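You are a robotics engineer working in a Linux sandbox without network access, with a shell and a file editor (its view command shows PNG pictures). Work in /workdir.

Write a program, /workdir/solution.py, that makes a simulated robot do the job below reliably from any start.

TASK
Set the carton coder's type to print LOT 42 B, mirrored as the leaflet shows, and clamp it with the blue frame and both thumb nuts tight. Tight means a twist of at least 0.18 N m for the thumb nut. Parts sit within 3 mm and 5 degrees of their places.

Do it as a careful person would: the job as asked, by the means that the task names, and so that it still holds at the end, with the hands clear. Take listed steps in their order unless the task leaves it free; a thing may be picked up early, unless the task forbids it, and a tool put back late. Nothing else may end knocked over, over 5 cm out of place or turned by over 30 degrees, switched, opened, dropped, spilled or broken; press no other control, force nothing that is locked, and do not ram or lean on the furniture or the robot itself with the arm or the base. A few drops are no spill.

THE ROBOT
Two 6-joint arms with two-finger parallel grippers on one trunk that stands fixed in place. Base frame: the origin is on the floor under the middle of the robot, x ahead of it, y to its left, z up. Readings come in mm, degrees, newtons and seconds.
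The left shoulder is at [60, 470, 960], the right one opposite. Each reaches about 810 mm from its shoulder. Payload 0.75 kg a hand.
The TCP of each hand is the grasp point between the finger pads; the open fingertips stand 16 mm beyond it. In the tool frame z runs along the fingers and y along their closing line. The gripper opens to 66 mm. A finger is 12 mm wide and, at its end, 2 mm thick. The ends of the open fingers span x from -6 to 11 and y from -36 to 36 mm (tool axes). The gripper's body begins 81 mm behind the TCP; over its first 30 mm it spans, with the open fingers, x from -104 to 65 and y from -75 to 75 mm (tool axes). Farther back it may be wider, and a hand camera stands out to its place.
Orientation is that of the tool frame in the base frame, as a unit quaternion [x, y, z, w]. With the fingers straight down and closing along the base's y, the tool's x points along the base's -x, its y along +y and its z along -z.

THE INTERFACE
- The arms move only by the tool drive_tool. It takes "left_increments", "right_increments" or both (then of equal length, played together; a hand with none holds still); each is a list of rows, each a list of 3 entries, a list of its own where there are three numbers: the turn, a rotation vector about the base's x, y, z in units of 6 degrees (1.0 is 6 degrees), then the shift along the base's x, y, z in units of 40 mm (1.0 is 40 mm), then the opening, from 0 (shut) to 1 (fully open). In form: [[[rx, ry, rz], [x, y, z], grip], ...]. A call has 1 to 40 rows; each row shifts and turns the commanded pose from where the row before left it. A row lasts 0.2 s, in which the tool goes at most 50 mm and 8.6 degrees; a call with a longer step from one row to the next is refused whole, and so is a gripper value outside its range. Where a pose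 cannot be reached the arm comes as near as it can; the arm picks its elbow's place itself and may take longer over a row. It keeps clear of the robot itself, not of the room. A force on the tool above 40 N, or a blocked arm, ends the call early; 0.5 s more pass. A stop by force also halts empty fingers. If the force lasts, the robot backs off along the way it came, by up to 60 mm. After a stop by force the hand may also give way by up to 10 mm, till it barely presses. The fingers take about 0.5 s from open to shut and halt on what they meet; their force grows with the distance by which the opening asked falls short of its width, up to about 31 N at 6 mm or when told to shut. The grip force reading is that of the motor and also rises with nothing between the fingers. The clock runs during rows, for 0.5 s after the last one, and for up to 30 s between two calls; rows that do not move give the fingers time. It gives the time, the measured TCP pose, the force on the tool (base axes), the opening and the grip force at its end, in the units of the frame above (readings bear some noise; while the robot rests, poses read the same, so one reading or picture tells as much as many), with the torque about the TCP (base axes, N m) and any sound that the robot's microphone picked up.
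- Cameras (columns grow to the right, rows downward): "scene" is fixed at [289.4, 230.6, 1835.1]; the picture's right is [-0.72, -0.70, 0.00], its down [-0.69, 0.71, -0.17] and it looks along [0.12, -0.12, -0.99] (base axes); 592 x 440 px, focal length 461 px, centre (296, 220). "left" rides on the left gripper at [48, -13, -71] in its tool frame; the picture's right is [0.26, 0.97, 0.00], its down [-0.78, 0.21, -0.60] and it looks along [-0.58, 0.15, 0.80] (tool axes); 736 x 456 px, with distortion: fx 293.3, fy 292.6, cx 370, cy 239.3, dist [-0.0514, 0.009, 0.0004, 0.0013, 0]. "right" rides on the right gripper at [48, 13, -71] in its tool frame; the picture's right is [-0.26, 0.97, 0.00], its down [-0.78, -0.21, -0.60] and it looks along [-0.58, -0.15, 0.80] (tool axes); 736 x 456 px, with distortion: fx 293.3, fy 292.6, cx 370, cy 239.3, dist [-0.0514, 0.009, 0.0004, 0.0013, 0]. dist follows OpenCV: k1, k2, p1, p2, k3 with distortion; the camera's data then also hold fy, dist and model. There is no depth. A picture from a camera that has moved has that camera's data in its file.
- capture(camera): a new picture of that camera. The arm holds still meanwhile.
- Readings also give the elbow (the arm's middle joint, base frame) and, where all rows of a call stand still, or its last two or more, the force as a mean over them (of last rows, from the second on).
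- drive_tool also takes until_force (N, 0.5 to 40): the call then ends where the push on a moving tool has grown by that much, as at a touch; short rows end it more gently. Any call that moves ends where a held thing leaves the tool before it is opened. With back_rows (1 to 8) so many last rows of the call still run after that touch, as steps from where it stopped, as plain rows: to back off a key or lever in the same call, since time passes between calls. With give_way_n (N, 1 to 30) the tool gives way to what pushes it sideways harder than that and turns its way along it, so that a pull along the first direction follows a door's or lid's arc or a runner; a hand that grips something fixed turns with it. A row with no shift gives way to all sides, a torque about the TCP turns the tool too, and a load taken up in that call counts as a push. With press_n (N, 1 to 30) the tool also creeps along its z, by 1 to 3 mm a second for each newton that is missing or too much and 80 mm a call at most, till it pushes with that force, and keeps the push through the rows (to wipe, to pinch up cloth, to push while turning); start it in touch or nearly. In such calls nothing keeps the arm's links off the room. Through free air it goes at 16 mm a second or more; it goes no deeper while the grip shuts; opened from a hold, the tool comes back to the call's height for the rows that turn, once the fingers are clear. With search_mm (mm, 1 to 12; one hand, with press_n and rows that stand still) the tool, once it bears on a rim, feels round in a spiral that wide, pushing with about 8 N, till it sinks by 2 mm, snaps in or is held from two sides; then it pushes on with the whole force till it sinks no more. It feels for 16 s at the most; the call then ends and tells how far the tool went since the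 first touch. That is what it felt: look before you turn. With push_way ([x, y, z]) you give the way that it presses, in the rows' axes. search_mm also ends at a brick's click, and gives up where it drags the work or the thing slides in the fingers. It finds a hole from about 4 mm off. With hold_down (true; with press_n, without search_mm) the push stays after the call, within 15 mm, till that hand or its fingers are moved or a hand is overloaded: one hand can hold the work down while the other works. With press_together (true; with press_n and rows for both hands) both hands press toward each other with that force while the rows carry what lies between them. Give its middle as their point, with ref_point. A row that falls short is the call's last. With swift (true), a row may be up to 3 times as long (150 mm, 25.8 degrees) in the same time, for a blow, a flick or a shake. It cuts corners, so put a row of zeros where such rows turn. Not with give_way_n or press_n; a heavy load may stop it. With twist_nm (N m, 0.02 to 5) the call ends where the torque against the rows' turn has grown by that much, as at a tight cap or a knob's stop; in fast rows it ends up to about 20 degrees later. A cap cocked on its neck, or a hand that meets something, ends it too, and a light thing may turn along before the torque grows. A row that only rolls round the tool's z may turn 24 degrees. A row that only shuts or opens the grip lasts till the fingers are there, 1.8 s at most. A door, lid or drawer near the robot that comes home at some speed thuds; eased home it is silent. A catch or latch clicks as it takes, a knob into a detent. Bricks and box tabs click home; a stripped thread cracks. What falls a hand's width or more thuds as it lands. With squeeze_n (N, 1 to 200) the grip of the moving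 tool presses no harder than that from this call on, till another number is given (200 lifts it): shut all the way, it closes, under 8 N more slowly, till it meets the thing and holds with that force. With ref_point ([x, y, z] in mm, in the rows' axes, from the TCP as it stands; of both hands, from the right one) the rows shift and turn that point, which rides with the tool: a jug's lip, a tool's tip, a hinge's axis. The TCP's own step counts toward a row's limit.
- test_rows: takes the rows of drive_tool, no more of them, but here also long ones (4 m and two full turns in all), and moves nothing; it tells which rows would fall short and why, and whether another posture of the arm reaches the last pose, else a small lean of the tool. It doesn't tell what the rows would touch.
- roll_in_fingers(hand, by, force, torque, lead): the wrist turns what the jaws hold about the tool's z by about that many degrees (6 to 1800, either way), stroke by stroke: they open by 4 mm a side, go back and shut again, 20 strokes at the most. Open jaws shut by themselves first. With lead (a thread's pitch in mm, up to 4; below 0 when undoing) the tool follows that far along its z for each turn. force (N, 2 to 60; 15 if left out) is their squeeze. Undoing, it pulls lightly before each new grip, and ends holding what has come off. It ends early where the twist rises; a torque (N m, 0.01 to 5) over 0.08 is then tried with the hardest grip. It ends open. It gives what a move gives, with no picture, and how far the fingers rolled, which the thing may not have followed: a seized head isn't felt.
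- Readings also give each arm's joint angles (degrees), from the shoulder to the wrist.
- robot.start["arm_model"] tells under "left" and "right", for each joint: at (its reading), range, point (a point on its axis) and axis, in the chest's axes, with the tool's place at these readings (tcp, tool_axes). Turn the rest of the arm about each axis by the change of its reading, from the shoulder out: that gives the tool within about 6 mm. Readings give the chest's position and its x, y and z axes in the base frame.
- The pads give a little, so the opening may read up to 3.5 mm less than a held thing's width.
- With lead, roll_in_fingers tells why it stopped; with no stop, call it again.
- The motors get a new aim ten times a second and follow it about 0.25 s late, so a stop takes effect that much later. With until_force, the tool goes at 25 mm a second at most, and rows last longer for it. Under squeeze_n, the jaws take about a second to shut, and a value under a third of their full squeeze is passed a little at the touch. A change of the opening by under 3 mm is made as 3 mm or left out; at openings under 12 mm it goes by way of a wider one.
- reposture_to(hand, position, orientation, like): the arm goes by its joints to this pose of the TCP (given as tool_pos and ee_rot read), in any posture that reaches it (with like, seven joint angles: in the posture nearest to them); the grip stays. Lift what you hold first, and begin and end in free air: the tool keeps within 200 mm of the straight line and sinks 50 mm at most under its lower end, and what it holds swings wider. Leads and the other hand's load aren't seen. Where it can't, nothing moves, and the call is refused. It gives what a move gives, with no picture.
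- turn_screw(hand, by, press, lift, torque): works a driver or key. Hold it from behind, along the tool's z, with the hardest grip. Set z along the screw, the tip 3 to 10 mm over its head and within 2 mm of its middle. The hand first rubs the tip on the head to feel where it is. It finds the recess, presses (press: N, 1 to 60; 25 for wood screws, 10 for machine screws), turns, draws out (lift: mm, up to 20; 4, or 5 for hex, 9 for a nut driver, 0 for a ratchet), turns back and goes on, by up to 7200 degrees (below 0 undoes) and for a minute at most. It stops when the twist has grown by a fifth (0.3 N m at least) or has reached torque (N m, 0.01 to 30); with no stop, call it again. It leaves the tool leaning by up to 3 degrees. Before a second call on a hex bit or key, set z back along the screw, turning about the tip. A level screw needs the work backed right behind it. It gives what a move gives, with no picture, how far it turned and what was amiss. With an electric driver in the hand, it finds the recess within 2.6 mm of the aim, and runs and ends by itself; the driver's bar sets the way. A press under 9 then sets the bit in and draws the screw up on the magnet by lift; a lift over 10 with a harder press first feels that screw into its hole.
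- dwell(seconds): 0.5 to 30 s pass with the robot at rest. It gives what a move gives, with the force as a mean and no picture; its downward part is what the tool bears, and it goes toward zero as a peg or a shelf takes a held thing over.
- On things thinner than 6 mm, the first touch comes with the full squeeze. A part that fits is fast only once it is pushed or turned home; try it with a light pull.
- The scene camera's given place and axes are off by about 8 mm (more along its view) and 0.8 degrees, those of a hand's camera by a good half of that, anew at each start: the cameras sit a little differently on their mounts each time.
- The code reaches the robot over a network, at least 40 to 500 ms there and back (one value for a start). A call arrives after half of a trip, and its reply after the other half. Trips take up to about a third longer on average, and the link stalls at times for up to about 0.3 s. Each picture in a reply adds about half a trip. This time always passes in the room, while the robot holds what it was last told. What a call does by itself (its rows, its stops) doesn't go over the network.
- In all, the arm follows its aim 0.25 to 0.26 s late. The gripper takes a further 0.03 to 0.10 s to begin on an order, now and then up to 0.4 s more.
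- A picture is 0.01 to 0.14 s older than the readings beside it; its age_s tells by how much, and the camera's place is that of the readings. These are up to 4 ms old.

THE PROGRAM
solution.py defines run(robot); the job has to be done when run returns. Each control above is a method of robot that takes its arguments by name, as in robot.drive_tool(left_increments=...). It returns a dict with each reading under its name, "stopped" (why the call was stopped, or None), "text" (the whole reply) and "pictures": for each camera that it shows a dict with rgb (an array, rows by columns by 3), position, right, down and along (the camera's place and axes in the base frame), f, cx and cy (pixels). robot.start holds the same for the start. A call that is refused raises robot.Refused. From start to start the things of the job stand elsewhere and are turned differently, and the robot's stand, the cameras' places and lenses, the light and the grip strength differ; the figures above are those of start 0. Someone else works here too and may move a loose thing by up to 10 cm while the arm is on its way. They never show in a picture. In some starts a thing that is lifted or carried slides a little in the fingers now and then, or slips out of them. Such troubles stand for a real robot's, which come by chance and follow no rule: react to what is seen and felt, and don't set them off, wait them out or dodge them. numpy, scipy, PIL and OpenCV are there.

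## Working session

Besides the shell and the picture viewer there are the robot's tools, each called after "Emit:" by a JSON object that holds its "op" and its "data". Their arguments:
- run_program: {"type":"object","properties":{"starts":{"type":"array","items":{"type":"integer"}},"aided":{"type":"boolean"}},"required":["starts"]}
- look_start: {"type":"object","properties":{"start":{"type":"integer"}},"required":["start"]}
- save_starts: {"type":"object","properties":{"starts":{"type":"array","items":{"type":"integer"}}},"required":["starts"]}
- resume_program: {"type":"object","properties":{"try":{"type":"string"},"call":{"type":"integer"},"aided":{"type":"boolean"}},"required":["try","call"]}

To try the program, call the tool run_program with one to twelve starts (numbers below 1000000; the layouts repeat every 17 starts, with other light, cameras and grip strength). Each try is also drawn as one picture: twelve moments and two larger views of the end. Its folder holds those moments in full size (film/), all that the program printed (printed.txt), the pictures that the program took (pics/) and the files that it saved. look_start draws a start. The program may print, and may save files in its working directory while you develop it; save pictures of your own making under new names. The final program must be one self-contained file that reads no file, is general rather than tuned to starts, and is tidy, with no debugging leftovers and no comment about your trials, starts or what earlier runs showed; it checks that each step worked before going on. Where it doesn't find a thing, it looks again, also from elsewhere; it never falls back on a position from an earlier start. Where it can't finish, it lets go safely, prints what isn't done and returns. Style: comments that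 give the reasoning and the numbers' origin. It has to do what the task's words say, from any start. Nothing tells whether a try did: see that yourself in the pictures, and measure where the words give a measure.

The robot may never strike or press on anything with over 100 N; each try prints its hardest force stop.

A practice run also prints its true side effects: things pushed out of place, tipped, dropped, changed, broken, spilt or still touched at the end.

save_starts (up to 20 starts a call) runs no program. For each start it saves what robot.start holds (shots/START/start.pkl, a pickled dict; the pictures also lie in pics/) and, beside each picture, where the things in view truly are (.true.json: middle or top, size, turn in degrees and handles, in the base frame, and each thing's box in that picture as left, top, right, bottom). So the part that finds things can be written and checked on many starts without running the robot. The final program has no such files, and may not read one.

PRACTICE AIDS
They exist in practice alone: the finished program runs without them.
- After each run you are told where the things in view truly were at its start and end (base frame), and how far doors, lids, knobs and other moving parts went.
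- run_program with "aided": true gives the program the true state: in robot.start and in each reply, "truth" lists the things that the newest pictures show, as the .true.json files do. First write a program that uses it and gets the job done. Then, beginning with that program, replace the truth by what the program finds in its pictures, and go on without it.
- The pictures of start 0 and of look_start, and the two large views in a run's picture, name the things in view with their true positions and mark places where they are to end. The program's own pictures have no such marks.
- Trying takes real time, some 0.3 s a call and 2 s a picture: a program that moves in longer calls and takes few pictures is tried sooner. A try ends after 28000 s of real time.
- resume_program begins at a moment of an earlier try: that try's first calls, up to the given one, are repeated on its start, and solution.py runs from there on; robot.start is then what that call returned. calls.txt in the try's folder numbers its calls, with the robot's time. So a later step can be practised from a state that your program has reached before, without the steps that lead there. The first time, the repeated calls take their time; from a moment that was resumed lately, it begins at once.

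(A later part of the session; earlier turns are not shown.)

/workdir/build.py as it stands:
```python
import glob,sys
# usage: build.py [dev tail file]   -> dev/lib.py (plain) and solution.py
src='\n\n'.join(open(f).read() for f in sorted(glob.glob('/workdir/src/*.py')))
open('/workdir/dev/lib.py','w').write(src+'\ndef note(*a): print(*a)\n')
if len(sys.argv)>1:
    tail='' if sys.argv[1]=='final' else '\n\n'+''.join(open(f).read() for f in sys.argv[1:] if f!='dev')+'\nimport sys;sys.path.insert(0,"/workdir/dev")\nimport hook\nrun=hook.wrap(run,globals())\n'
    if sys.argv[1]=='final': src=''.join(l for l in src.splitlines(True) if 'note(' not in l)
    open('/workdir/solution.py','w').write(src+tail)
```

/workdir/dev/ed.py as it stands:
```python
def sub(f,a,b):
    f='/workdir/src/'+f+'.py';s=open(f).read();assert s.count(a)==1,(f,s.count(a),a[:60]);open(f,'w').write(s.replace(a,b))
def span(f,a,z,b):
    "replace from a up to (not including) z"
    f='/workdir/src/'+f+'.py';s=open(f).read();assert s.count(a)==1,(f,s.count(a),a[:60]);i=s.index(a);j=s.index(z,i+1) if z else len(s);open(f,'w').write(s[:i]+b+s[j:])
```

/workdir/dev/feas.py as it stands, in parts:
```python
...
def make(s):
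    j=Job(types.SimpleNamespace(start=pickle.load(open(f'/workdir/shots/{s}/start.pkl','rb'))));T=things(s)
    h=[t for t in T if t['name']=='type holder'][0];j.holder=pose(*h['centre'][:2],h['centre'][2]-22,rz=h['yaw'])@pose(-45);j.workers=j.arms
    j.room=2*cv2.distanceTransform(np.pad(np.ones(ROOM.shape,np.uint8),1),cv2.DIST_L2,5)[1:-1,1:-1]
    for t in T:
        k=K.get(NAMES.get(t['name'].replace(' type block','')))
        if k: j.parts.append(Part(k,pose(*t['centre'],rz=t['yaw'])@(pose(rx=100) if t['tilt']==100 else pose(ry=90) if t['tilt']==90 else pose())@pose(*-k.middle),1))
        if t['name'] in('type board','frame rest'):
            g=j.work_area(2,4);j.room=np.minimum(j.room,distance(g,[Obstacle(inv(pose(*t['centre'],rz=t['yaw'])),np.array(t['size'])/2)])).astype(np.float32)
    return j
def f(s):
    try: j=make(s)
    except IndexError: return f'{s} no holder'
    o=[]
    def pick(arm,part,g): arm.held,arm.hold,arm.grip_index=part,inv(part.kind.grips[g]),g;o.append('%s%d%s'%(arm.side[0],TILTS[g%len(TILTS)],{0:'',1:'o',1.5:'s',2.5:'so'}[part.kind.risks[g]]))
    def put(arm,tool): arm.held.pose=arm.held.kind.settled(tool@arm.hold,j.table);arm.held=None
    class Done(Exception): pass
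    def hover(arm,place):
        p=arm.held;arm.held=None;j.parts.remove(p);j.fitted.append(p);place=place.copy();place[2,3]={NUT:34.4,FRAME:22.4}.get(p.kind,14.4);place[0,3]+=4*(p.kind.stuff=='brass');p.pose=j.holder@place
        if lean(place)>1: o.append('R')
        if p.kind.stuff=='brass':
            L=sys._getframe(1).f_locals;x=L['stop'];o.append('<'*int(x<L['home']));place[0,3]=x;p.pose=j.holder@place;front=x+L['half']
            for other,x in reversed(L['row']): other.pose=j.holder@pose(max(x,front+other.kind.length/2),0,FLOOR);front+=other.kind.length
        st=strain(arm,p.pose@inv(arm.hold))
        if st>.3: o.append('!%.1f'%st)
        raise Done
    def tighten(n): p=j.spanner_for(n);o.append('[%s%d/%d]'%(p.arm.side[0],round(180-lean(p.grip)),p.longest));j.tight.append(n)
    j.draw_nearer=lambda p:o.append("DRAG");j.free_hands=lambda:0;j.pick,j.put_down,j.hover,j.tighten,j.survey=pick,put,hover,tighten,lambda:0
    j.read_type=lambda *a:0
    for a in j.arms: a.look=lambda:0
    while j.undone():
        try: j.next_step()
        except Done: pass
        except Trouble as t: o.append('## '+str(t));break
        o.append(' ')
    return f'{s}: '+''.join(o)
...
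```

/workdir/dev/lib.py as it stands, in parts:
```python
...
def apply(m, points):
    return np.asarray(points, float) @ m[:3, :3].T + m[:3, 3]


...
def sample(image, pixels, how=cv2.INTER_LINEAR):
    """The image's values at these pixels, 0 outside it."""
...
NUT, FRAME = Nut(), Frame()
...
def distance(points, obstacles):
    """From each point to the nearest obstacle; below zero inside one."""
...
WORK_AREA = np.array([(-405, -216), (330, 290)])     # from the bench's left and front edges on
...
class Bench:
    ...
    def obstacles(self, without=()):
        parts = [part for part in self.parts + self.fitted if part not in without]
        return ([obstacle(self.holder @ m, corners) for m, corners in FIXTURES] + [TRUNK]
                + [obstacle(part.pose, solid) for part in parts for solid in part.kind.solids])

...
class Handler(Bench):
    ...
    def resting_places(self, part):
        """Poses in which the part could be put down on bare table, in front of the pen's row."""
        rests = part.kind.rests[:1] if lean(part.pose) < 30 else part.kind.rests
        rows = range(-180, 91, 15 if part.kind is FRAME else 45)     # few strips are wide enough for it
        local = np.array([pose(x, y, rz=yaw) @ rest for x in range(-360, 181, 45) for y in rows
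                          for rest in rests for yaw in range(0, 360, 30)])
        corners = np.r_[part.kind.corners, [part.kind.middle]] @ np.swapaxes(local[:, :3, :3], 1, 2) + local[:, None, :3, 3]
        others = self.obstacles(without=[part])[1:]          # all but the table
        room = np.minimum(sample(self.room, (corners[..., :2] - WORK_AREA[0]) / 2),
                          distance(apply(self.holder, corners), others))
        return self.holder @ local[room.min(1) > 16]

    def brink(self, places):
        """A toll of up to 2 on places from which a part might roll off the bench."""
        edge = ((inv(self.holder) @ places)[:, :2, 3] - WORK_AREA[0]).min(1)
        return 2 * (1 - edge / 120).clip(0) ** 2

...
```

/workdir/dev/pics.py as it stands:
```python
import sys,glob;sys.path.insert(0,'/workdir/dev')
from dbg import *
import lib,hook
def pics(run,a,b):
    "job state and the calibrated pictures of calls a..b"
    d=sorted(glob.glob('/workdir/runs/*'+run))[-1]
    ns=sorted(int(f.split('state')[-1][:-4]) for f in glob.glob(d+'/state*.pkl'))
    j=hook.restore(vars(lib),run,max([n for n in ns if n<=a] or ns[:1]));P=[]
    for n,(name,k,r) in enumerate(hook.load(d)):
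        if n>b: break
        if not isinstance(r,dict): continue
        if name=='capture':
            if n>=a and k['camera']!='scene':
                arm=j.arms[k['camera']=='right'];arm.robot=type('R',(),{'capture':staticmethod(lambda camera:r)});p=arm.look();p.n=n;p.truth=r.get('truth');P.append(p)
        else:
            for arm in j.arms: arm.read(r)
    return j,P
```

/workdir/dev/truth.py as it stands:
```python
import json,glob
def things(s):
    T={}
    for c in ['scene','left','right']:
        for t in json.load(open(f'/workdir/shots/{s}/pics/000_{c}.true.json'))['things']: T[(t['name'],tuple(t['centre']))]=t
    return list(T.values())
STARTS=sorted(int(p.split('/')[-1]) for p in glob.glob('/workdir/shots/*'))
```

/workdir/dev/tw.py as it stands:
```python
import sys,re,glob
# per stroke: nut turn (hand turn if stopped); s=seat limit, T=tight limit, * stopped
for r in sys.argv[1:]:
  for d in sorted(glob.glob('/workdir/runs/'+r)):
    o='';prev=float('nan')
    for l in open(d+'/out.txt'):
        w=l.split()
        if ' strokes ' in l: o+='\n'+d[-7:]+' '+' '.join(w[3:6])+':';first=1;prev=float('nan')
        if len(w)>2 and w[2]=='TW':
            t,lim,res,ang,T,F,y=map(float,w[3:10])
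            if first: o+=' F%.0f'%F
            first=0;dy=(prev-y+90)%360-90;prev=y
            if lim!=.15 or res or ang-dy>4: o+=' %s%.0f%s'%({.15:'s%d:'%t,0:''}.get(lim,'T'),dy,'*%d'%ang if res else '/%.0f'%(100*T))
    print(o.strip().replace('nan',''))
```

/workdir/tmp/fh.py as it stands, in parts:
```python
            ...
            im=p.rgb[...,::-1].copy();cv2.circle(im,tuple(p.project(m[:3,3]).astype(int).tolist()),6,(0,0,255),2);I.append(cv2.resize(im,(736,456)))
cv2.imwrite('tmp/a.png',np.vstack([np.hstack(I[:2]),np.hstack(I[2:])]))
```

Emit:
{"op": "run_program", "data": {"starts": [61,146,55,56,57,58], "aided": true}}

```text
start 61: the program ran to its end; ended at 1811 s after 807 calls; force stops 0; side effects: none; picture: runs/038_start61/film.png
truly, at the start (base frame, mm): letter b type block middle [268.0, 106.0, 764.0], turned 149.0 degrees; figure two type block middle [403.0, 247.0, 764.0], turned 97.0 degrees; figure four type block middle [473.0, 134.0, 764.0], turned -117.0 degrees; word lot type block middle [492.0, -111.0, 769.0], turned 162.0 degrees; clamp frame middle [579.0, -236.0, 765.0], turned -29.0 degrees; thumb nut middle [448.0, -185.0, 762.0], turned -79.0 degrees; thumb nut middle [431.0, 75.0, 762.0], turned -13.0 degrees; figure seven type block middle [442.0, -59.0, 772.0], turned -58.0 degrees; letter a type block middle [332.0, 115.0, 772.0], turned -58.0 degrees; figure one type block middle [394.0, 18.0, 772.0], turned -58.0 degrees; type board middle [386.0, 30.0, 754.0], turned -58.0 degrees; type holder middle [591.0, -69.0, 772.0], turned -57.0 degrees; marker cap middle [518.0, 240.0, 758.0], turned 41.0 degrees; marker pen middle [553.0, 201.0, 759.0], turned 41.0 degrees; frame rest middle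 [579.0, -236.0, 756.0], turned -29.0 degrees
truly, at the end (base frame, mm): letter b type block middle [549.0, -4.0, 778.0], turned -57.0 degrees; figure two type block middle [557.0, -18.0, 778.0], turned -57.0 degrees; figure four type block middle [566.0, -31.0, 778.0], turned -57.0 degrees; word lot type block middle [580.0, -52.0, 778.0], turned -57.0 degrees; clamp frame middle [567.0, -32.0, 775.0], turned -57.0 degrees; thumb nut middle [528.0, 26.0, 790.0], turned -34.0 degrees; thumb nut middle [604.0, -91.0, 790.0], turned -157.0 degrees
truly, parts that move: rear open box tuck flap turns from 10 (shut) to 80 (open) degrees: 62 at the start, 62 to 62 on the way, 62 at the end; rear open box lid turns from 0 (shut) to 115 (open) degrees: 115 at the start, 115 to 115 on the way, 115 at the end; rear open box right dust flap turns from 0 (shut) to 150 (open) degrees: 112 at the start, 112 to 112 on the way, 112 at the end

start 146: the program ran to its end; ended at 1787 s after 829 calls; force stops 0; side effects: none; picture: runs/038_start146/film.png
truly, at the start (base frame, mm): letter b type block middle [268.0, 106.0, 763.0], turned 149.0 degrees; figure two type block middle [403.0, 248.0, 763.0], turned 97.0 degrees; figure four type block middle [473.0, 134.0, 763.0], turned -117.0 degrees; word lot type block middle [492.0, -111.0, 768.0], turned 162.0 degrees; clamp frame middle [579.0, -236.0, 764.0], turned -29.0 degrees; thumb nut middle [449.0, -185.0, 761.0], turned -78.0 degrees; thumb nut middle [431.0, 75.0, 761.0], turned -13.0 degrees; letter a type block middle [332.0, 115.0, 771.0], turned -58.0 degrees; figure seven type block middle [442.0, -59.0, 771.0], turned -58.0 degrees; figure one type block middle [394.0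, 18.0, 771.0], turned -58.0 degrees; type board middle [386.0, 30.0, 753.0], turned -58.0 degrees; marker cap middle [518.0, 240.0, 757.0], turned 41.0 degrees; marker pen middle [553.0, 202.0, 758.0], turned 41.0 degrees; frame rest middle [579.0, -236.0, 755.0], turned -29.0 degrees; type holder middle [591.0, -69.0, 771.0], turned -57.0 degrees; packing slip middle [609.0, 343.0, 750.0], turned 117.0 degrees
truly, at the end (base frame, mm): letter b type block middle [548.0, -3.0, 777.0], turned -57.0 degrees; figure two type block middle [557.0, -17.0, 777.0], turned -57.0 degrees; figure four type block middle [566.0, -30.0, 777.0], turned -57.0 degrees; word lot type block middle [580.0, -52.0, 777.0], turned -57.0 degrees; clamp frame middle [567.0, -32.0, 774.0], turned 123.0 degrees; thumb nut middle [528.0, 27.0, 789.0], turned -161.0 degrees; thumb nut middle [604.0, -91.0, 789.0], turned -121.0 degrees
truly, parts that move: rear open box tuck flap turns from 10 (shut) to 80 (open) degrees: 62 at the start, 62 to 62 on the way, 62 at the end; rear open box lid turns from 0 (shut) to 115 (open) degrees: 115 at the start, 115 to 115 on the way, 115 at the end; rear open box right dust flap turns from 0 (shut) to 150 (open) degrees: 112 at the start, 112 to 112 on the way, 112 at the end

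start 55: the program ran to its end; ended at 1396 s after 657 calls; force stops 0; side effects: none; picture: runs/038_start55/film.png
truly, at the start (base frame, mm): letter b type block middle [514.0, 331.0, 757.0], turned -36.0 degrees; figure two type block middle [307.0, 47.0, 757.0], turned -136.0 degrees; figure four type block middle [404.0, 147.0, 757.0], turned -20.0 degrees; word lot type block middle [477.0, 202.0, 757.0], turned 78.0 degrees; clamp frame middle [418.0, -259.0, 758.0], turned -106.0 degrees; thumb nut middle [441.0, -16.0, 755.0], turned -73.0 degrees; thumb nut middle [451.0, 107.0, 755.0], turned 113.0 degrees; figure seven type block middle [379.0, -43.0, 765.0], turned -82.0 degrees; letter a type block middle [352.0, 162.0, 765.0], turned -82.0 degrees; figure one type block middle [367.0, 48.0, 765.0], turned -82.0 degrees; type board middle [365.0, 63.0, 747.0], turned -82.0 degrees; type holder middle [522.0, -93.0, 765.0], turned -82.0 degrees; frame rest middle [418.0, -259.0, 749.0], turned -106.0 degrees
truly, at the end (base frame, mm): letter b type block middle [512.0, -15.0, 770.0], turned -82.0 degrees; figure two type block middle [515.0, -31.0, 770.0], turned -83.0 degrees; figure four type block middle [516.0, -47.0, 770.0], turned -83.0 degrees; word lot type block middle [519.0, -72.0, 770.0], turned -83.0 degrees; clamp frame middle [517.0, -48.0, 768.0], turned -83.0 degrees; thumb nut middle [525.0, -118.0, 783.0], turned 70.0 degrees; thumb nut middle [507.0, 21.0, 783.0], turned 100.0 degrees; frame rest middle [418.0, -259.0, 749.0], turned -107.0 degrees; leaflet middle [613.0, -402.0, 876.0], turned -127.0 degrees; letter a type block middle [352.0, 162.0, 765.0], turned -82.0 degrees
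truly, parts that move: rear open box tuck flap turns from 10 (shut) to 80 (open) degrees: 62 at the start, 62 to 62 on the way, 62 at the end; rear open box lid turns from 0 (shut) to 115 (open) degrees: 115 at the start, 115 to 115 on the way, 115 at the end; rear open box right dust flap turns from 0 (shut) to 150 (open) degrees: 112 at the start, 112 to 112 on the way, 112 at the end; rear open box left dust flap turns from 0 (shut) to 150 (open) degrees: 112 at the start, 112 to 112 on the way, 112 at the end

start 56: the program ran to its end; ended at 1381 s after 662 calls; force stops 0; side effects: none; picture: runs/038_start56/film.png
truly, at the start (base frame, mm): letter b type block middle [351.0, 422.0, 769.0], turned 160.0 degrees; figure two type block middle [449.0, 275.0, 771.0], turned -54.0 degrees; figure four type block middle [488.0, 283.0, 771.0], turned 15.0 degrees; word lot type block middle [429.0, 111.0, 771.0], turned 8.0 degrees; clamp frame middle [401.0, -129.0, 773.0], turned -88.0 degrees; thumb nut middle [412.0, 451.0, 770.0], turned 51.0 degrees; thumb nut middle [544.0, 256.0, 770.0], turned -97.0 degrees; letter a type block middle [355.0, 317.0, 779.0], turned -86.0 degrees; figure seven type block middle [371.0, 111.0, 779.0], turned -86.0 degrees; figure one type block middle [364.0, 202.0, 779.0], turned -86.0 degrees; frame rest middle [401.0, -129.0, 764.0], turned -88.0 degrees; type board middle [363.0, 217.0, 762.0], turned -86.0 degrees; marker cap middle [595.0, 360.0, 766.0], turned 12.0 degrees; marker pen middle [607.0, 309.0, 767.0], turned 12.0 degrees; type holder middle [511.0, 53.0, 779.0], turned -86.0 degrees; leaflet middle [584.0, -260.0, 890.0], turned -131.0 degrees
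truly, at the end (base frame, mm): letter b type block middle [505.0, 131.0, 785.0], turned -86.0 degrees; figure two type block middle [506.0, 114.0, 785.0], turned -86.0 degrees; figure four type block middle [507.0, 99.0, 785.0], turned -86.0 degrees; word lot type block middle [509.0, 73.0, 785.0], turned -86.0 degrees; clamp frame middle [508.0, 97.0, 782.0], turned -86.0 degrees; thumb nut middle [502.0, 168.0, 797.0], turned 170.0 degrees; thumb nut middle [512.0, 28.0, 797.0], turned -157.0 degrees; letter a type block middle [355.0, 317.0, 779.0], turned -86.0 degrees; figure one type block middle [364.0, 202.0, 779.0], turned -86.0 degrees; type board middle [363.0, 217.0, 762.0], turned -86.0 degrees; leaflet middle [584.0, -260.0, 890.0], turned -131.0 degrees
truly, parts that move: rear open box tuck flap turns from 10 (shut) to 80 (open) degrees: 62 at the start, 62 to 62 on the way, 62 at the end; rear open box lid turns from 0 (shut) to 115 (open) degrees: 115 at the start, 115 to 115 on the way, 115 at the end; rear open box right dust flap turns from 0 (shut) to 150 (open) degrees: 112 at the start, 112 to 112 on the way, 112 at the end

start 57: the program ran to its end; ended at 1886 s after 773 calls; force stops 0; side effects: none; picture: runs/038_start57/film.png
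truly, at the start (base frame, mm): letter b type block middle [367.0, 99.0, 765.0], turned 62.0 degrees; figure two type block middle [422.0, 103.0, 759.0], turned 89.0 degrees; figure four type block middle [420.0, 137.0, 765.0], turned -136.0 degrees; word lot type block middle [372.0, -153.0, 765.0], turned -124.0 degrees; clamp frame middle [517.0, -174.0, 767.0], turned -36.0 degrees; thumb nut middle [467.0, 113.0, 764.0], turned -168.0 degrees; thumb nut middle [436.0, -32.0, 764.0], turned -69.0 degrees; letter a type block middle [262.0, 112.0, 773.0], turned -56.0 degrees; figure seven type block middle [378.0, -59.0, 773.0], turned -56.0 degrees; figure one type block middle [327.0, 17.0, 773.0], turned -56.0 degrees; type board middle [318.0, 29.0, 756.0], turned -56.0 degrees; marker cap middle [450.0, 268.0, 760.0], turned 42.0 degrees; marker pen middle [486.0, 230.0, 761.0], turned 42.0 degrees; frame rest middle [517.0, -174.0, 758.0], turned -36.0 degrees; type holder middle [528.0, -40.0, 774.0], turned -56.0 degrees; packing slip middle [618.0, 220.0, 752.0], turned 129.0 degrees
truly, at the end (base frame, mm): letter b type block middle [484.0, 26.0, 779.0], turned -56.0 degrees; figure two type block middle [494.0, 12.0, 779.0], turned -56.0 degrees; figure four type block middle [502.0, -1.0, 779.0], turned -56.0 degrees; word lot type block middle [517.0, -22.0, 779.0], turned -56.0 degrees; clamp frame middle [504.0, -3.0, 777.0], turned 124.0 degrees; thumb nut middle [464.0, 55.0, 792.0], turned 131.0 degrees; thumb nut middle [542.0, -61.0, 792.0], turned -168.0 degrees; marker cap middle [450.0, 268.0, 760.0], turned 42.0 degrees; packing slip middle [540.0, 372.0, 752.0], turned 118.0 degrees; letter a type block middle [262.0, 112.0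, 773.0], turned -56.0 degrees; marker pen middle [486.0, 230.0, 761.0], turned 42.0 degrees
truly, parts that move: rear open box tuck flap turns from 10 (shut) to 80 (open) degrees: 62 at the start, 62 to 62 on the way, 62 at the end; rear open box lid turns from 0 (shut) to 115 (open) degrees: 115 at the start, 115 to 115 on the way, 115 at the end; rear open box right dust flap turns from 0 (shut) to 150 (open) degrees: 112 at the start, 112 to 112 on the way, 112 at the end; rear open box left dust flap turns from 0 (shut) to 150 (open) degrees: 112 at the start, 112 to 112 on the way, 112 at the end
Trying again: the frame does not come into a grip that fits it

start 58: the program ran to its end; ended at 1597 s after 684 calls; force stops 0; side effects: none; picture: runs/038_start58/film.png
truly, at the start (base frame, mm): letter b type block middle [530.0, 203.0, 757.0], turned -89.0 degrees; figure two type block middle [528.0, 128.0, 757.0], turned -76.0 degrees; figure four type block middle [456.0, 51.0, 757.0], turned -172.0 degrees; word lot type block middle [451.0, 258.0, 757.0], turned 97.0 degrees; clamp frame middle [366.0, -210.0, 758.0], turned -88.0 degrees; thumb nut middle [458.0, 113.0, 755.0], turned -41.0 degrees; thumb nut middle [320.0, 173.0, 755.0], turned 27.0 degrees; letter a type block middle [386.0, 205.0, 765.0], turned -88.0 degrees; figure one type block middle [390.0, 90.0, 765.0], turned -88.0 degrees; figure seven type block middle [394.0, -1.0, 765.0], turned -88.0 degrees; type board middle [390.0, 105.0, 747.0], turned -88.0 degrees; frame rest middle [366.0, -210.0, 749.0], turned -88.0 degrees; type holder middle [531.0, -65.0, 765.0], turned -88.0 degrees; marker cap middle [628.0, 238.0, 751.0], turned 10.0 degrees
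truly, at the end (base frame, mm): letter b type block middle [529.0, 13.0, 770.0], turned -88.0 degrees; figure two type block middle [530.0, -3.0, 770.0], turned -88.0 degrees; figure four type block middle [530.0, -18.0, 770.0], turned -88.0 degrees; word lot type block middle [531.0, -44.0, 770.0], turned -88.0 degrees; clamp frame middle [531.0, -19.0, 768.0], turned 92.0 degrees; thumb nut middle [532.0, -90.0, 783.0], turned 165.0 degrees; thumb nut middle [527.0, 50.0, 783.0], turned -156.0 degrees; leaflet middle [591.0, -381.0, 876.0], turned -133.0 degrees; frame rest middle [366.0, -211.0, 749.0], turned -88.0 degrees; letter a type block middle [386.0, 205.0, 765.0], turned -88.0 degrees
truly, parts that move: rear open box tuck flap turns from 10 (shut) to 80 (open) degrees: 62 at the start, 62 to 62 on the way, 62 at the end; rear open box lid turns from 0 (shut) to 115 (open) degrees: 115 at the start, 115 to 115 on the way, 115 at the end; rear open box right dust flap turns from 0 (shut) to 150 (open) degrees: 112 at the start, 112 to 112 on the way, 112 at the end
```

```bash
cd /workdir; python3 dev/tw.py '038*' | cut -c1-200; ./o 038_start57 'TW|at grip|STATE|REPLY|spot|hold|sight|seat|inspect|shut|measure|pushed|entry' 9000 | cut -c1-150
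```

```text
tart146 right -30.00 45: F23 s2252:10*21 s2275:4*23 2/15 1/16 1/28 8/18 1/29 1/24 1/33 1/25 0/23 T0*12 1/38 1/35 0/19 1/39 0/32 1/27
tart146 left -30.00 60: F23 s2136:17/15 s2184:7/21 s2232:5/30 s2234:3*3 s2237:3*3 14/39 7/39 5/42 11/34 0/23 0/16 1/30 0/31 0/21 T0*9 0/36 1/24 0/19 0/36 1/22 0/22
start55 right -7.50 120: F33 s2221:13*14 s2224:4*3 14/39 4/44 5/53 2/31 1/24 1/42 1/29 1/23 0/30 T0*2 1/36 1/22 1/24 0/34 1/27 1/19
start55 left -22.50 60: F32 s2169:11*10 s2175:1*6 13/32 6/35 5/35 14/43 7/44 5/46 15/60 4/42 2/44 T-1*18 1/37 1/58 0/43 0/39 1/59 0/47
start56 left -22.50 60: F29 s2232:17/18 s2237:2*6 s2245:1*8 8/35 5/38 4/38 5/27 0/14 1/31 1/32 0/20 1/20 T-1*3 1/31 1/23 1/12 0/36 1/21 1/23
start56 left 0.00 180: F29 s2136:18/22 s2165:5*5 s2176:12*11 9/32 7/39 5/44 15/45 3/46 5/45 0/23 0/46 2/43 T0*2 0/18 0/37 2/50 0/19 0/27 1/43
start57 right -22.50 60: F28 s2228:10*21 s2229:3*1 4/22 1/18 0/36 11/41 1/31 1/26 0/46 2/31 1/30 T-1*15 1/43 1/43 0/31 1/27 0/40 1/20
start57 left -7.50 120: F28 s2136:18/13 s2208:10/26 s2212:5*5 s2224:12*12 6/38 6/40 5/42 15/39 0/38 2/21 1/46 2/43 0/30 T0*18 0/34 1/50 0/33 0/29 1/48 0/37
start58 right -15.00 90: F21 s2232:11/19 s2234:5*3 s2236:2*2 12/35 4/40 1/28 0/29 1/42 1/33 1/16 0/40 1/38 T1/35 1/17 0/29 0/42 1/25 1/20 0/43 T0*22 1/25 0/18 0/39 1/22 0/17 1/33
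start58 left -22.50 90: F21 s2136:18/23 s2164:4*4 s2169:5*5 16/36 9/38 5/39 14/47 5/46 1/30 0/37 0/42 1/30 T-1*20 1/27 0/44 1/31 0/29 0/42 0/29
start61 right -30.00 45: F33 s2223:12*15 s2225:2*2 6/24 2/22 3/40 9/40 2/37 2/35 1/46 2/46 2/43 T0*18 0/35 1/50 1/47 0/25 1/46 1/45
start61 left -30.00 60: F33 s2136:14/18 s2165:6*5 s2169:5*4 16/34 7/33 7/36 14/45 8/53 4/57 0/24 1/30 0/50 T1*1 5/36 0/26 1/28 0/36 0/23 0/21
== /workdir/runs/038_start57
[77 220s] parts frame 0.87 0, B 0.89 0, 4 0.89 1, LOT 0.83 1, 1 0.82 0, 7 0.81 3, A 0.79 0, 2 0.87 89, nut 0.93 1, nut 0.92 1,
[77 220s] plan LOT right 1 -30.00 0.42 3.83 0.55
[88 251s] put down [0.2 1.62 -1.17]
[91 256s] plan LOT left 2 -22.50 0.36 0.55 0.55
[115 312s] plan 4 left 2 -22.50 0.17 0.25 0.25
[135 355s] plan 2 left 0 67.50 0.51 4.47 0.25
[145 386s] put down [0.79 -1.57 0.32]
[151 394s] plan 2 left 2 -22.50 0.19 0.25 0.25
[171 438s] plan B left 2 -15.00 0.08 0.09 0.09
[191 476s] plan frame right 0 15.00 0.07 2.95 0.19
[203 512s] put down [-0.1 8.49 15.26]
[204 514s] plan frame left 0 -150.00 inf inf 0.19
[206 521s] put down [1.77 1.22 7.15]
[251 622s] parts frame 0.82 18, 7 0.85 0, A 0.79 0, 1 0.77 0, nut 0.95 3, nut 0.87 0,
[251 622s] TROUBLE the frame does not come into a grip that fits it
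[255 629s] plan frame right 1 -22.50 1.31 3.54 0.19
[265 653s] put down [-1.81 0.32 -2.66]
[268 658s] plan frame left 1 -22.50 0.43 0.19 0.19
[294 716s] plan nut right 0 22.50 0.12 0.17 0.17
[315 760s] strokes right -22.50 60 1.41
[565 1339s] plan nut left 0 -7.50 0.02 0.02 0.02
[586 1380s] strokes left -7.50 120 0.43
[697 1742s] far off [2.62 -2.79 6.93]
```

```bash
cd /workdir && ./w 038_start57 191 268 'spot' | cut -c1-150; cat > tmp/p4.py <<'E'
import sys;sys.path.insert(0,'dev')
from pics import *
j,P=pics(sys.argv[1],int(sys.argv[2]),int(sys.argv[3]))
print([p.n for p in P])
I=[cv2.putText(p.rgb[...,::-1].copy(),str(p.n),(5,20),0,.7,(0,255,255),2) for p in P[:4]]
while len(I)<4:I.append(I[0]*0)
cv2.imwrite('tmp/a.png',np.vstack([np.hstack(I[:2]),np.hstack(I[2:])]))
E
python3 tmp/p4.py 038_start57 199 214
```

```text
191 inspect LOT 0.87 [-0.31 0.11 0.94 -0.09 0.88 0.48] 0.56
191 inspect 4 0.93 [0.71 0.92 1.08 0.21 -1.08 -0.27] 0.17
191 inspect 2 0.96 [0.85 0.9 1.35 0.01 -1.14 0.09] 0.38
191 inspect B 1.00 [0.18 0.63 1.07 0.14 -0.74 -0.12] 0.64
191 plan frame right 0 15.00 0.07 2.95 0.19
194 measure frame 1.00 171 [0.23 -0.27 -1.25 -0.32 -0.33 -0.11]
197 shut [0.37 1.3 1.19] 35.00 36
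199 hold frame 1.00 [-0.53 0.03 0. ] 1.00 [-0.63 0.12 0.04]
202 hold frame 1.00 [0.06 -0.07 -0.01] 1.00 [0.26 -0.25 -0.08]
203 put down [-0.1 8.49 15.26]
204 plan frame left 0 -150.00 inf inf 0.19
206 put down [1.77 1.22 7.15]
251 parts frame 0.82 18, 7 0.85 0, A 0.79 0, 1 0.77 0, nut 0.95 3, nut 0.87 0,
251 TROUBLE the frame does not come into a grip that fits it
255 inspect LOT 0.99 [0.04 -0.17 -0.35 0.22 0.74 -0.27] 0.62
255 inspect 4 0.98 [-0.08 0.46 -0.34 0.04 0.78 -0.25] 0.23
255 inspect 2 0.98 [0.23 0.59 -0.95 0.25 0.14 0.03] 0.46
255 inspect B 1.00 [-0.05 -0.04 -0.31 -0.03 -0.18 -0.12] 0.66
255 plan frame right 1 -22.50 1.31 3.54 0.19
257 measure frame 0.94 139 [1.47 -0.31 -0.41 3.45 -0.57 0.16]
260 shut [0.56 1.88 3.57] 35.00 36
262 hold frame 0.94 [0.01 -0.12 0.25] 0.91 [-0.87 1.07 0.71]
264 hold frame 0.97 [0.02 -0.24 0.14] 0.96 [0.04 -0.58 0.21]
265 put down [-1.81 0.32 -2.66]
268 plan frame left 1 -22.50 0.43 0.19 0.19
[199, 202, 211, 213]
```

View /workdir/tmp/a.png

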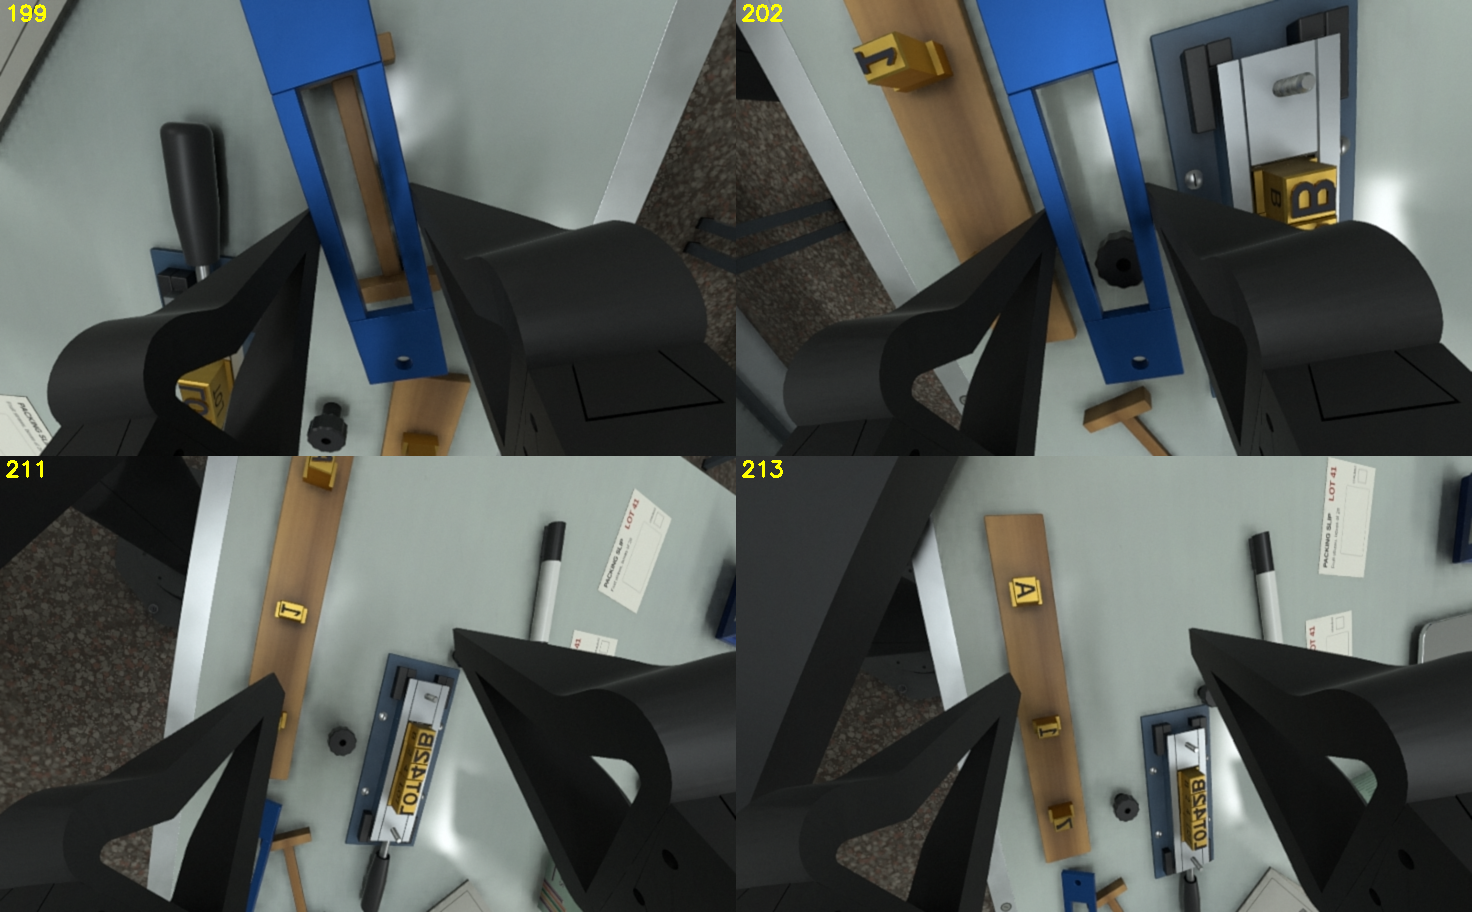

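```bash
cd /workdir && python3 - <<'E'
import sys;sys.path.insert(0,'dev')
from ed import *
span('f_hand','''        corners = np.r_[part.kind.corners, [part.kind.middle]]''','''    def brink''','''        # Nothing fits between the corners of a small part; the frame's sides get a point every 20 mm.
        rim = np.vstack([part.kind.corners * (k, 1, 1) for k in np.linspace(1, 0, 5 if part.kind is FRAME else 1)])
        rims = rim @ np.swapaxes(local[:, :3, :3], 1, 2) + local[:, None, :3, 3]
        others = self.obstacles(without=[part])[1:]          # all but the table
        room = np.minimum(sample(self.room, (rims[..., :2] - WORK_AREA[0]) / 2),
                          distance(apply(self.holder, rims), others))
        return self.holder @ local[room.min(1) > 16]

''')
E
python3 build.py; tail -12 dev/feas.py; sed -i 's/j.read_type=/j.read_anew=/' dev/feas.py; time timeout 570 python3 dev/feas.py $(seq 0 33) 2>&1 | cut -c1-200
```

```text
    def tighten(n): p=j.spanner_for(n);o.append('[%s%d/%d]'%(p.arm.side[0],round(180-lean(p.grip)),p.longest));j.tight.append(n)
    j.draw_nearer=lambda p:o.append("DRAG");j.free_hands=lambda:0;j.pick,j.put_down,j.hover,j.tighten,j.survey=pick,put,hover,tighten,lambda:0
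    j.read_type=lambda *a:0
    for a in j.arms: a.look=lambda:0
    while j.undone():
        try: j.next_step()
        except Done: pass
        except Trouble as t: o.append('## '+str(t));break
        o.append(' ')
    return f'{s}: '+''.join(o)
if __name__=='__main__':
    for l in mp.Pool(2).imap(f,[int(a) for a in sys.argv[1:]]): print(l)
Traceback (most recent call last):
  File "/workdir/dev/feas.py", line 6, in <module>
    ROOM=hook.restore(vars(lib),'026_start2',207).room
         ~~~~~~~~~~~~^^^^^^^^^^^^^^^^^^^^^^^^^^^^
  File "/workdir/dev/hook.py", line 79, in restore
    return U(open(sorted(glob.glob(f'/workdir/runs/*{run}'))[-1]+f'/state{n}.pkl','rb')).load()
             ~~~~^^^^^^^^^^^^^^^^^^^^^^^^^^^^^^^^^^^^^^^^^^^^^^^^^^^^^^^^^^^^^^^^^^^^^^
FileNotFoundError: [Errno 2] No such file or directory: '/workdir/runs/026_start2/state207.pkl'
real	0m0.618s
user	0m0.716s
sys	0m0.076s
```

```bash
cd /workdir && sed -i '/^ROOM=/d; s/np.ones(ROOM.shape,/np.ones(j.work_area(2,4).shape[:2],/' dev/feas.py; time timeout 570 python3 dev/feas.py $(seq 0 33) 2>&1 | cut -c1-200
```

```text
0: l0l37< r-7l37 l30 l22 r37 l37 [r22/90] l-15 [l15/60] 
1: r30r-7 r-15 l0r30 r37 r7 l0r30 [r0/180] l22 [r22/60] 
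2: l30< r22 l-22 r22 r15 r0 [r0/180] l7 [l15/120] 
3: l-7r7 l22r0 l30r0 l-15r0 r0 r0 [r0/180] l37 [r15/90] 
4: l22r7 r30r15 r15 l-15r30 r15 r0 [r0/180] r30 [r22/60] 
5: l22 l15 l15 l67l7 r-15l22 l30 [r22/60] l0 [l0/180] 
6: r7 l0l30 l67l30 l22 r-15 r-7 [r0/180] l-15 [l15/90] 
7: l37R< r37R l37 l37 r37 r37 [r15/90] l15 [l22/60] 
8: l22< l22 l-15 l15 r15 l37 [r0/180] l-7 [l8/120] 
9: l-37< l30< r15 l22 r7 l37 [r0/180] l-15 [l15/90] 
10: r0l37<!0.6 l37< l37 l30 r15l37!1.1 r30 [r30/45] r30 [l22/60] 
11: l7 l7 l0 l0 l30 l15 [l22/90] l0 [l0/180] 
12: l22< l30 l22 l15 r22l30 l37 [r30/60] l-7 [l15/120] 
13: l45< l37< l37 l7l30 l37o r30 [r22/45] l15 [l22/90] 
14: l15 l7 l7 l0 r30 l22 [r15/90] l-7 [l0/180] 
15: l22R< r15r22 l60r22 l22 r15 l37 [r0/180] l7 [l15/90] 
16: l22 l15 l0R l7 r37 l30 [r15/90] l0 [l0/180] 
17: l-22R< r-7l37 l30 l22 r37 l37 [r22/90] l-15 [l15/60] 
18: r30r-7 r-15 l0r30 r37 r7 l0r30 [r0/180] l22 [r22/60] 
19: l30< r22 l-22 r22 r15 r0 [r0/180] l7 [l15/120] 
20: l-15r15 l22r15 l30r22 r22r0 r0 r0 [r0/180] l37 [r15/90] 
21: l37R< l45 r-30 l30 r22 r-7 [r8/90] l22 [l22/60] 
22: l15 l7 l0 l60l0 l37 l22 [l22/60] l0 [l0/180] 
23: r-30 l-22r37 l97l60l30R l37 r-37 r22 [r22/90] l15 [l22/90] 
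24: l37R< r37R l37 l37 r37 r37 [r15/90] l15 [l22/60] 
25: l7r30 r0 r-22r0 l22r7 r0 r37 [r0/180] r-15 [r0/180] 
26: l-37< l30< r15 l22 r7 l37 [r0/180] l-15 [l15/90] 
27: r0R r-22R r-52r0R r0R r0R r-15 [r15/90] r-15 [r15/90] 
28: l7 l7 l0 l0 l30 l15 [l22/90] l0 [l0/180] 
29: l30< r37 l22 l22 r30 r15 [r15/120] l7 [l15/120] 
30: l-7r22 l-7r22 l7r22 r15 r7 r0 [r0/180] r22 [r22/60] 
31: l15 l7 l7 l0 r30 l22 [r15/90] l-7 [l0/180] 
32: l22 l-15 r90l60l15 l7 r-7 l30 [r0/180] l0 [l0/180] 
33: l22 l15 l0R l7 r37 l30 [r15/90] l0 [l0/180] 
real	1m48.277s
user	3m24.587s
sys	0m0.774s
```

```bash
cd /workdir && timeout 575 python3 dev/feas.py $(seq 34 50) 61 63 64 78 95 $(seq 100 160) > tmp/feas.txt 2>&1; wc -l tmp/feas.txt; grep -E '##|DRAG|!|no holder' tmp/feas.txt | cut -c1-200
```

```text
83 tmp/feas.txt
61: r0l37<!0.5 l37< l37 l30 r15l37!1.0 r30 [r30/45] r30 [l22/60] 
78 no holder
112: ## no hand reaches the place of the LOT
123: l37<!0.4 l45 r-30 l30 r22 r-7 [r8/90] l22 [l22/60] 
135: l22 l15 l0R l7 r37!0.3 l30 [r15/90] l0 [l0/180] 
146: r0l37<!0.5 l37< l37 l30 r15l37!1.1 r30 [r30/45] r30 [l22/60] 
```

```bash
cd /workdir && cat > tmp/var.py <<'E'
import sys,glob;sys.path.insert(0,'dev')
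from truth import *
from collections import defaultdict
import numpy as np
V=defaultdict(list)
for s in sorted(int(d.split('/')[-1]) for d in glob.glob('shots/*')):
    h=[t for t in things(s) if t['name']=='type holder']
    if not h: print(s,'none');continue
    c=np.r_[h[0]['centre'][:2],h[0]['yaw']]
    for v in V[s%17]:
        if np.linalg.norm(v[0]-c)<8: v[1].append(s);break
    else: V[s%17].append((c,[s]))
for k in sorted(V): print(k,' '.join('%s%s'%(v[0].round().astype(int).tolist(),v[1][:1]+['x%d'%len(v[1])]) for v in V[k]).replace("'",'').replace(', ',','))
E
python3 tmp/var.py; du -sh shots
```

```text
78 none
0 [523,-39,-91][0,x5] [472,-88,-91][34,x2]
1 [502,-118,-90][1,x7]
2 [484,-78,-82][2,x7]
3 [482,-179,-98][3,x7]
4 [529,-143,-82][4,x1] [522,-93,-82][21,x6]
5 [515,3,-86][5,x1] [511,53,-86][22,x6]
6 [461,-68,-101][6,x5] [519,-28,-101][23,x1] [528,-40,-56][40,x1]
7 [531,-65,-88][7,x6] [487,-217,-88][160,x1]
8 [465,-59,-85][8,x5] [533,-253,-85][25,x1]
9 [463,-90,-96][9,x6]
10 [591,-69,-57][10,x3] [642,-627,-102][27,x1] [451,-75,-102][44,x2] [510,-37,-102][95,x1] [660,-84,-57][112,x1]
11 [508,58,-86][11,x6]
12 [545,3,-84][12,x3] [501,-52,-84][29,x4]
13 [552,-27,-88][13,x1] [506,-129,-88][30,x6]
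14 [472,5,-94][14,x4] [519,-48,-94][116,x2]
15 [473,-67,-96][15,x6] [423,-62,-96][32,x1]
16 [491,-16,-81][16,x7]
468M	shots
```

Emit:
{"op": "save_starts", "data": {"starts": [200,201,202,203,204,205,206,207,208,209,210,211,212,213,214,215,216,217,218,219]}}

```text
shots/200: start.pkl, pics/000_scene.true.json, pics/000_right.true.json, pics/000_left.true.json
shots/201: start.pkl, pics/000_scene.true.json, pics/000_right.true.json, pics/000_left.true.json
shots/202: start.pkl, pics/000_scene.true.json, pics/000_right.true.json, pics/000_left.true.json
shots/203: start.pkl, pics/000_scene.true.json, pics/000_right.true.json, pics/000_left.true.json
shots/204: start.pkl, pics/000_scene.true.json, pics/000_right.true.json, pics/000_left.true.json
shots/205: start.pkl, pics/000_scene.true.json, pics/000_right.true.json, pics/000_left.true.json
shots/206: start.pkl, pics/000_scene.true.json, pics/000_right.true.json, pics/000_left.true.json
shots/207: start.pkl, pics/000_scene.true.json, pics/000_right.true.json, pics/000_left.true.json
shots/208: start.pkl, pics/000_scene.true.json, pics/000_right.true.json, pics/000_left.true.json
shots/209: start.pkl, pics/000_scene.true.json, pics/000_right.true.json, pics/000_left.true.json
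shots/210: start.pkl, pics/000_scene.true.json, pics/000_right.true.json, pics/000_left.true.json
shots/211: start.pkl, pics/000_scene.true.json, pics/000_right.true.json, pics/000_left.true.json
shots/212: start.pkl, pics/000_scene.true.json, pics/000_right.true.json, pics/000_left.true.json
shots/213: start.pkl, pics/000_scene.true.json, pics/000_right.true.json, pics/000_left.true.json
shots/214: start.pkl, pics/000_scene.true.json, pics/000_right.true.json, pics/000_left.true.json
shots/215: start.pkl, pics/000_scene.true.json, pics/000_right.true.json, pics/000_left.true.json
shots/216: start.pkl, pics/000_scene.true.json, pics/000_right.true.json, pics/000_left.true.json
shots/217: start.pkl, pics/000_scene.true.json, pics/000_right.true.json, pics/000_left.true.json
shots/218: start.pkl, pics/000_scene.true.json, pics/000_right.true.json, pics/000_left.true.json
shots/219: start.pkl, pics/000_scene.true.json, pics/000_right.true.json, pics/000_left.true.json
```

Emit:
{"op": "save_starts", "data": {"starts": [220,221,222,223,224,225,226,227,228,229,230,231,232,233,234,235,236,237,238,239]}}

```text
shots/220: start.pkl, pics/000_scene.true.json, pics/000_right.true.json, pics/000_left.true.json
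shots/221: start.pkl, pics/000_scene.true.json, pics/000_right.true.json, pics/000_left.true.json
shots/222: start.pkl, pics/000_scene.true.json, pics/000_right.true.json, pics/000_left.true.json
shots/223: start.pkl, pics/000_scene.true.json, pics/000_right.true.json, pics/000_left.true.json
shots/224: start.pkl, pics/000_scene.true.json, pics/000_right.true.json, pics/000_left.true.json
shots/225: start.pkl, pics/000_scene.true.json, pics/000_right.true.json, pics/000_left.true.json
shots/226: start.pkl, pics/000_scene.true.json, pics/000_right.true.json, pics/000_left.true.json
shots/227: start.pkl, pics/000_scene.true.json, pics/000_right.true.json, pics/000_left.true.json
shots/228: start.pkl, pics/000_scene.true.json, pics/000_right.true.json, pics/000_left.true.json
shots/229: start.pkl, pics/000_scene.true.json, pics/000_right.true.json, pics/000_left.true.json
shots/230: start.pkl, pics/000_scene.true.json, pics/000_right.true.json, pics/000_left.true.json
shots/231: start.pkl, pics/000_scene.true.json, pics/000_right.true.json, pics/000_left.true.json
shots/232: start.pkl, pics/000_scene.true.json, pics/000_right.true.json, pics/000_left.true.json
shots/233: start.pkl, pics/000_scene.true.json, pics/000_right.true.json, pics/000_left.true.json
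shots/234: start.pkl, pics/000_scene.true.json, pics/000_right.true.json, pics/000_left.true.json
shots/235: start.pkl, pics/000_scene.true.json, pics/000_right.true.json, pics/000_left.true.json
shots/236: start.pkl, pics/000_scene.true.json, pics/000_right.true.json, pics/000_left.true.json
shots/237: start.pkl, pics/000_scene.true.json, pics/000_right.true.json, pics/000_left.true.json
shots/238: start.pkl, pics/000_scene.true.json, pics/000_right.true.json, pics/000_left.true.json
shots/239: start.pkl, pics/000_scene.true.json, pics/000_right.true.json, pics/000_left.true.json
```

Emit:
{"op": "save_starts", "data": {"starts": [240,241,242,243,244,245,246,247,248,249,250,251,252,253,254,255,256,257,258,259]}}

```text
shots/240: start.pkl, pics/000_scene.true.json, pics/000_right.true.json, pics/000_left.true.json
shots/241: start.pkl, pics/000_scene.true.json, pics/000_right.true.json, pics/000_left.true.json
shots/242: start.pkl, pics/000_scene.true.json, pics/000_right.true.json, pics/000_left.true.json
shots/243: start.pkl, pics/000_scene.true.json, pics/000_right.true.json, pics/000_left.true.json
shots/244: start.pkl, pics/000_scene.true.json, pics/000_right.true.json, pics/000_left.true.json
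shots/245: start.pkl, pics/000_scene.true.json, pics/000_right.true.json, pics/000_left.true.json
shots/246: start.pkl, pics/000_scene.true.json, pics/000_right.true.json, pics/000_left.true.json
shots/247: start.pkl, pics/000_scene.true.json, pics/000_right.true.json, pics/000_left.true.json
shots/248: start.pkl, pics/000_scene.true.json, pics/000_right.true.json, pics/000_left.true.json
shots/249: start.pkl, pics/000_scene.true.json, pics/000_right.true.json, pics/000_left.true.json
shots/250: start.pkl, pics/000_scene.true.json, pics/000_right.true.json, pics/000_left.true.json
shots/251: start.pkl, pics/000_scene.true.json, pics/000_right.true.json, pics/000_left.true.json
shots/252: start.pkl, pics/000_scene.true.json, pics/000_right.true.json, pics/000_left.true.json
shots/253: start.pkl, pics/000_scene.true.json, pics/000_right.true.json, pics/000_left.true.json
shots/254: start.pkl, pics/000_scene.true.json, pics/000_right.true.json, pics/000_left.true.json
shots/255: start.pkl, pics/000_scene.true.json, pics/000_right.true.json, pics/000_left.true.json
shots/256: start.pkl, pics/000_scene.true.json, pics/000_right.true.json, pics/000_left.true.json
shots/257: start.pkl, pics/000_scene.true.json, pics/000_right.true.json, pics/000_left.true.json
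shots/258: start.pkl, pics/000_scene.true.json, pics/000_right.true.json, pics/000_left.true.json
shots/259: start.pkl, pics/000_scene.true.json, pics/000_right.true.json, pics/000_left.true.json
```

Emit:
{"op": "save_starts", "data": {"starts": [260,261,262,263,264,265,266,267,268,269,270,271,272,273,274,275,276,277,278,279]}}

```text
shots/260: start.pkl, pics/000_scene.true.json, pics/000_right.true.json, pics/000_left.true.json
shots/261: start.pkl, pics/000_scene.true.json, pics/000_right.true.json, pics/000_left.true.json
shots/262: start.pkl, pics/000_scene.true.json, pics/000_right.true.json, pics/000_left.true.json
shots/263: start.pkl, pics/000_scene.true.json, pics/000_right.true.json, pics/000_left.true.json
shots/264: start.pkl, pics/000_scene.true.json, pics/000_right.true.json, pics/000_left.true.json
shots/265: start.pkl, pics/000_scene.true.json, pics/000_right.true.json, pics/000_left.true.json
shots/266: start.pkl, pics/000_scene.true.json, pics/000_right.true.json, pics/000_left.true.json
shots/267: start.pkl, pics/000_scene.true.json, pics/000_right.true.json, pics/000_left.true.json
shots/268: start.pkl, pics/000_scene.true.json, pics/000_right.true.json, pics/000_left.true.json
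shots/269: start.pkl, pics/000_scene.true.json, pics/000_right.true.json, pics/000_left.true.json
shots/270: start.pkl, pics/000_scene.true.json, pics/000_right.true.json, pics/000_left.true.json
shots/271: start.pkl, pics/000_scene.true.json, pics/000_right.true.json, pics/000_left.true.json
shots/272: start.pkl, pics/000_scene.true.json, pics/000_right.true.json, pics/000_left.true.json
shots/273: start.pkl, pics/000_scene.true.json, pics/000_right.true.json, pics/000_left.true.json
shots/274: start.pkl, pics/000_scene.true.json, pics/000_right.true.json, pics/000_left.true.json
shots/275: start.pkl, pics/000_scene.true.json, pics/000_right.true.json, pics/000_left.true.json
shots/276: start.pkl, pics/000_scene.true.json, pics/000_right.true.json, pics/000_left.true.json
shots/277: start.pkl, pics/000_scene.true.json, pics/000_right.true.json, pics/000_left.true.json
shots/278: start.pkl, pics/000_scene.true.json, pics/000_right.true.json, pics/000_left.true.json
shots/279: start.pkl, pics/000_scene.true.json, pics/000_right.true.json, pics/000_left.true.json
```

Emit:
{"op": "save_starts", "data": {"starts": [280,281,282,283,284,285,286,287,288,289,290,291,292,293,294,295,296,297,298,299]}}

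```text
shots/280: start.pkl, pics/000_scene.true.json, pics/000_right.true.json, pics/000_left.true.json
shots/281: start.pkl, pics/000_scene.true.json, pics/000_right.true.json, pics/000_left.true.json
shots/282: start.pkl, pics/000_scene.true.json, pics/000_right.true.json, pics/000_left.true.json
shots/283: start.pkl, pics/000_scene.true.json, pics/000_right.true.json, pics/000_left.true.json
shots/284: start.pkl, pics/000_scene.true.json, pics/000_right.true.json, pics/000_left.true.json
shots/285: start.pkl, pics/000_scene.true.json, pics/000_right.true.json, pics/000_left.true.json
shots/286: start.pkl, pics/000_scene.true.json, pics/000_right.true.json, pics/000_left.true.json
shots/287: start.pkl, pics/000_scene.true.json, pics/000_right.true.json, pics/000_left.true.json
shots/288: start.pkl, pics/000_scene.true.json, pics/000_right.true.json, pics/000_left.true.json
shots/289: start.pkl, pics/000_scene.true.json, pics/000_right.true.json, pics/000_left.true.json
shots/290: start.pkl, pics/000_scene.true.json, pics/000_right.true.json, pics/000_left.true.json
shots/291: start.pkl, pics/000_scene.true.json, pics/000_right.true.json, pics/000_left.true.json
shots/292: start.pkl, pics/000_scene.true.json, pics/000_right.true.json, pics/000_left.true.json
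shots/293: start.pkl, pics/000_scene.true.json, pics/000_right.true.json, pics/000_left.true.json
shots/294: start.pkl, pics/000_scene.true.json, pics/000_right.true.json, pics/000_left.true.json
shots/295: start.pkl, pics/000_scene.true.json, pics/000_right.true.json, pics/000_left.true.json
shots/296: start.pkl, pics/000_scene.true.json, pics/000_right.true.json, pics/000_left.true.json
shots/297: start.pkl, pics/000_scene.true.json, pics/000_right.true.json, pics/000_left.true.json
shots/298: start.pkl, pics/000_scene.true.json, pics/000_right.true.json, pics/000_left.true.json
shots/299: start.pkl, pics/000_scene.true.json, pics/000_right.true.json, pics/000_left.true.json
```

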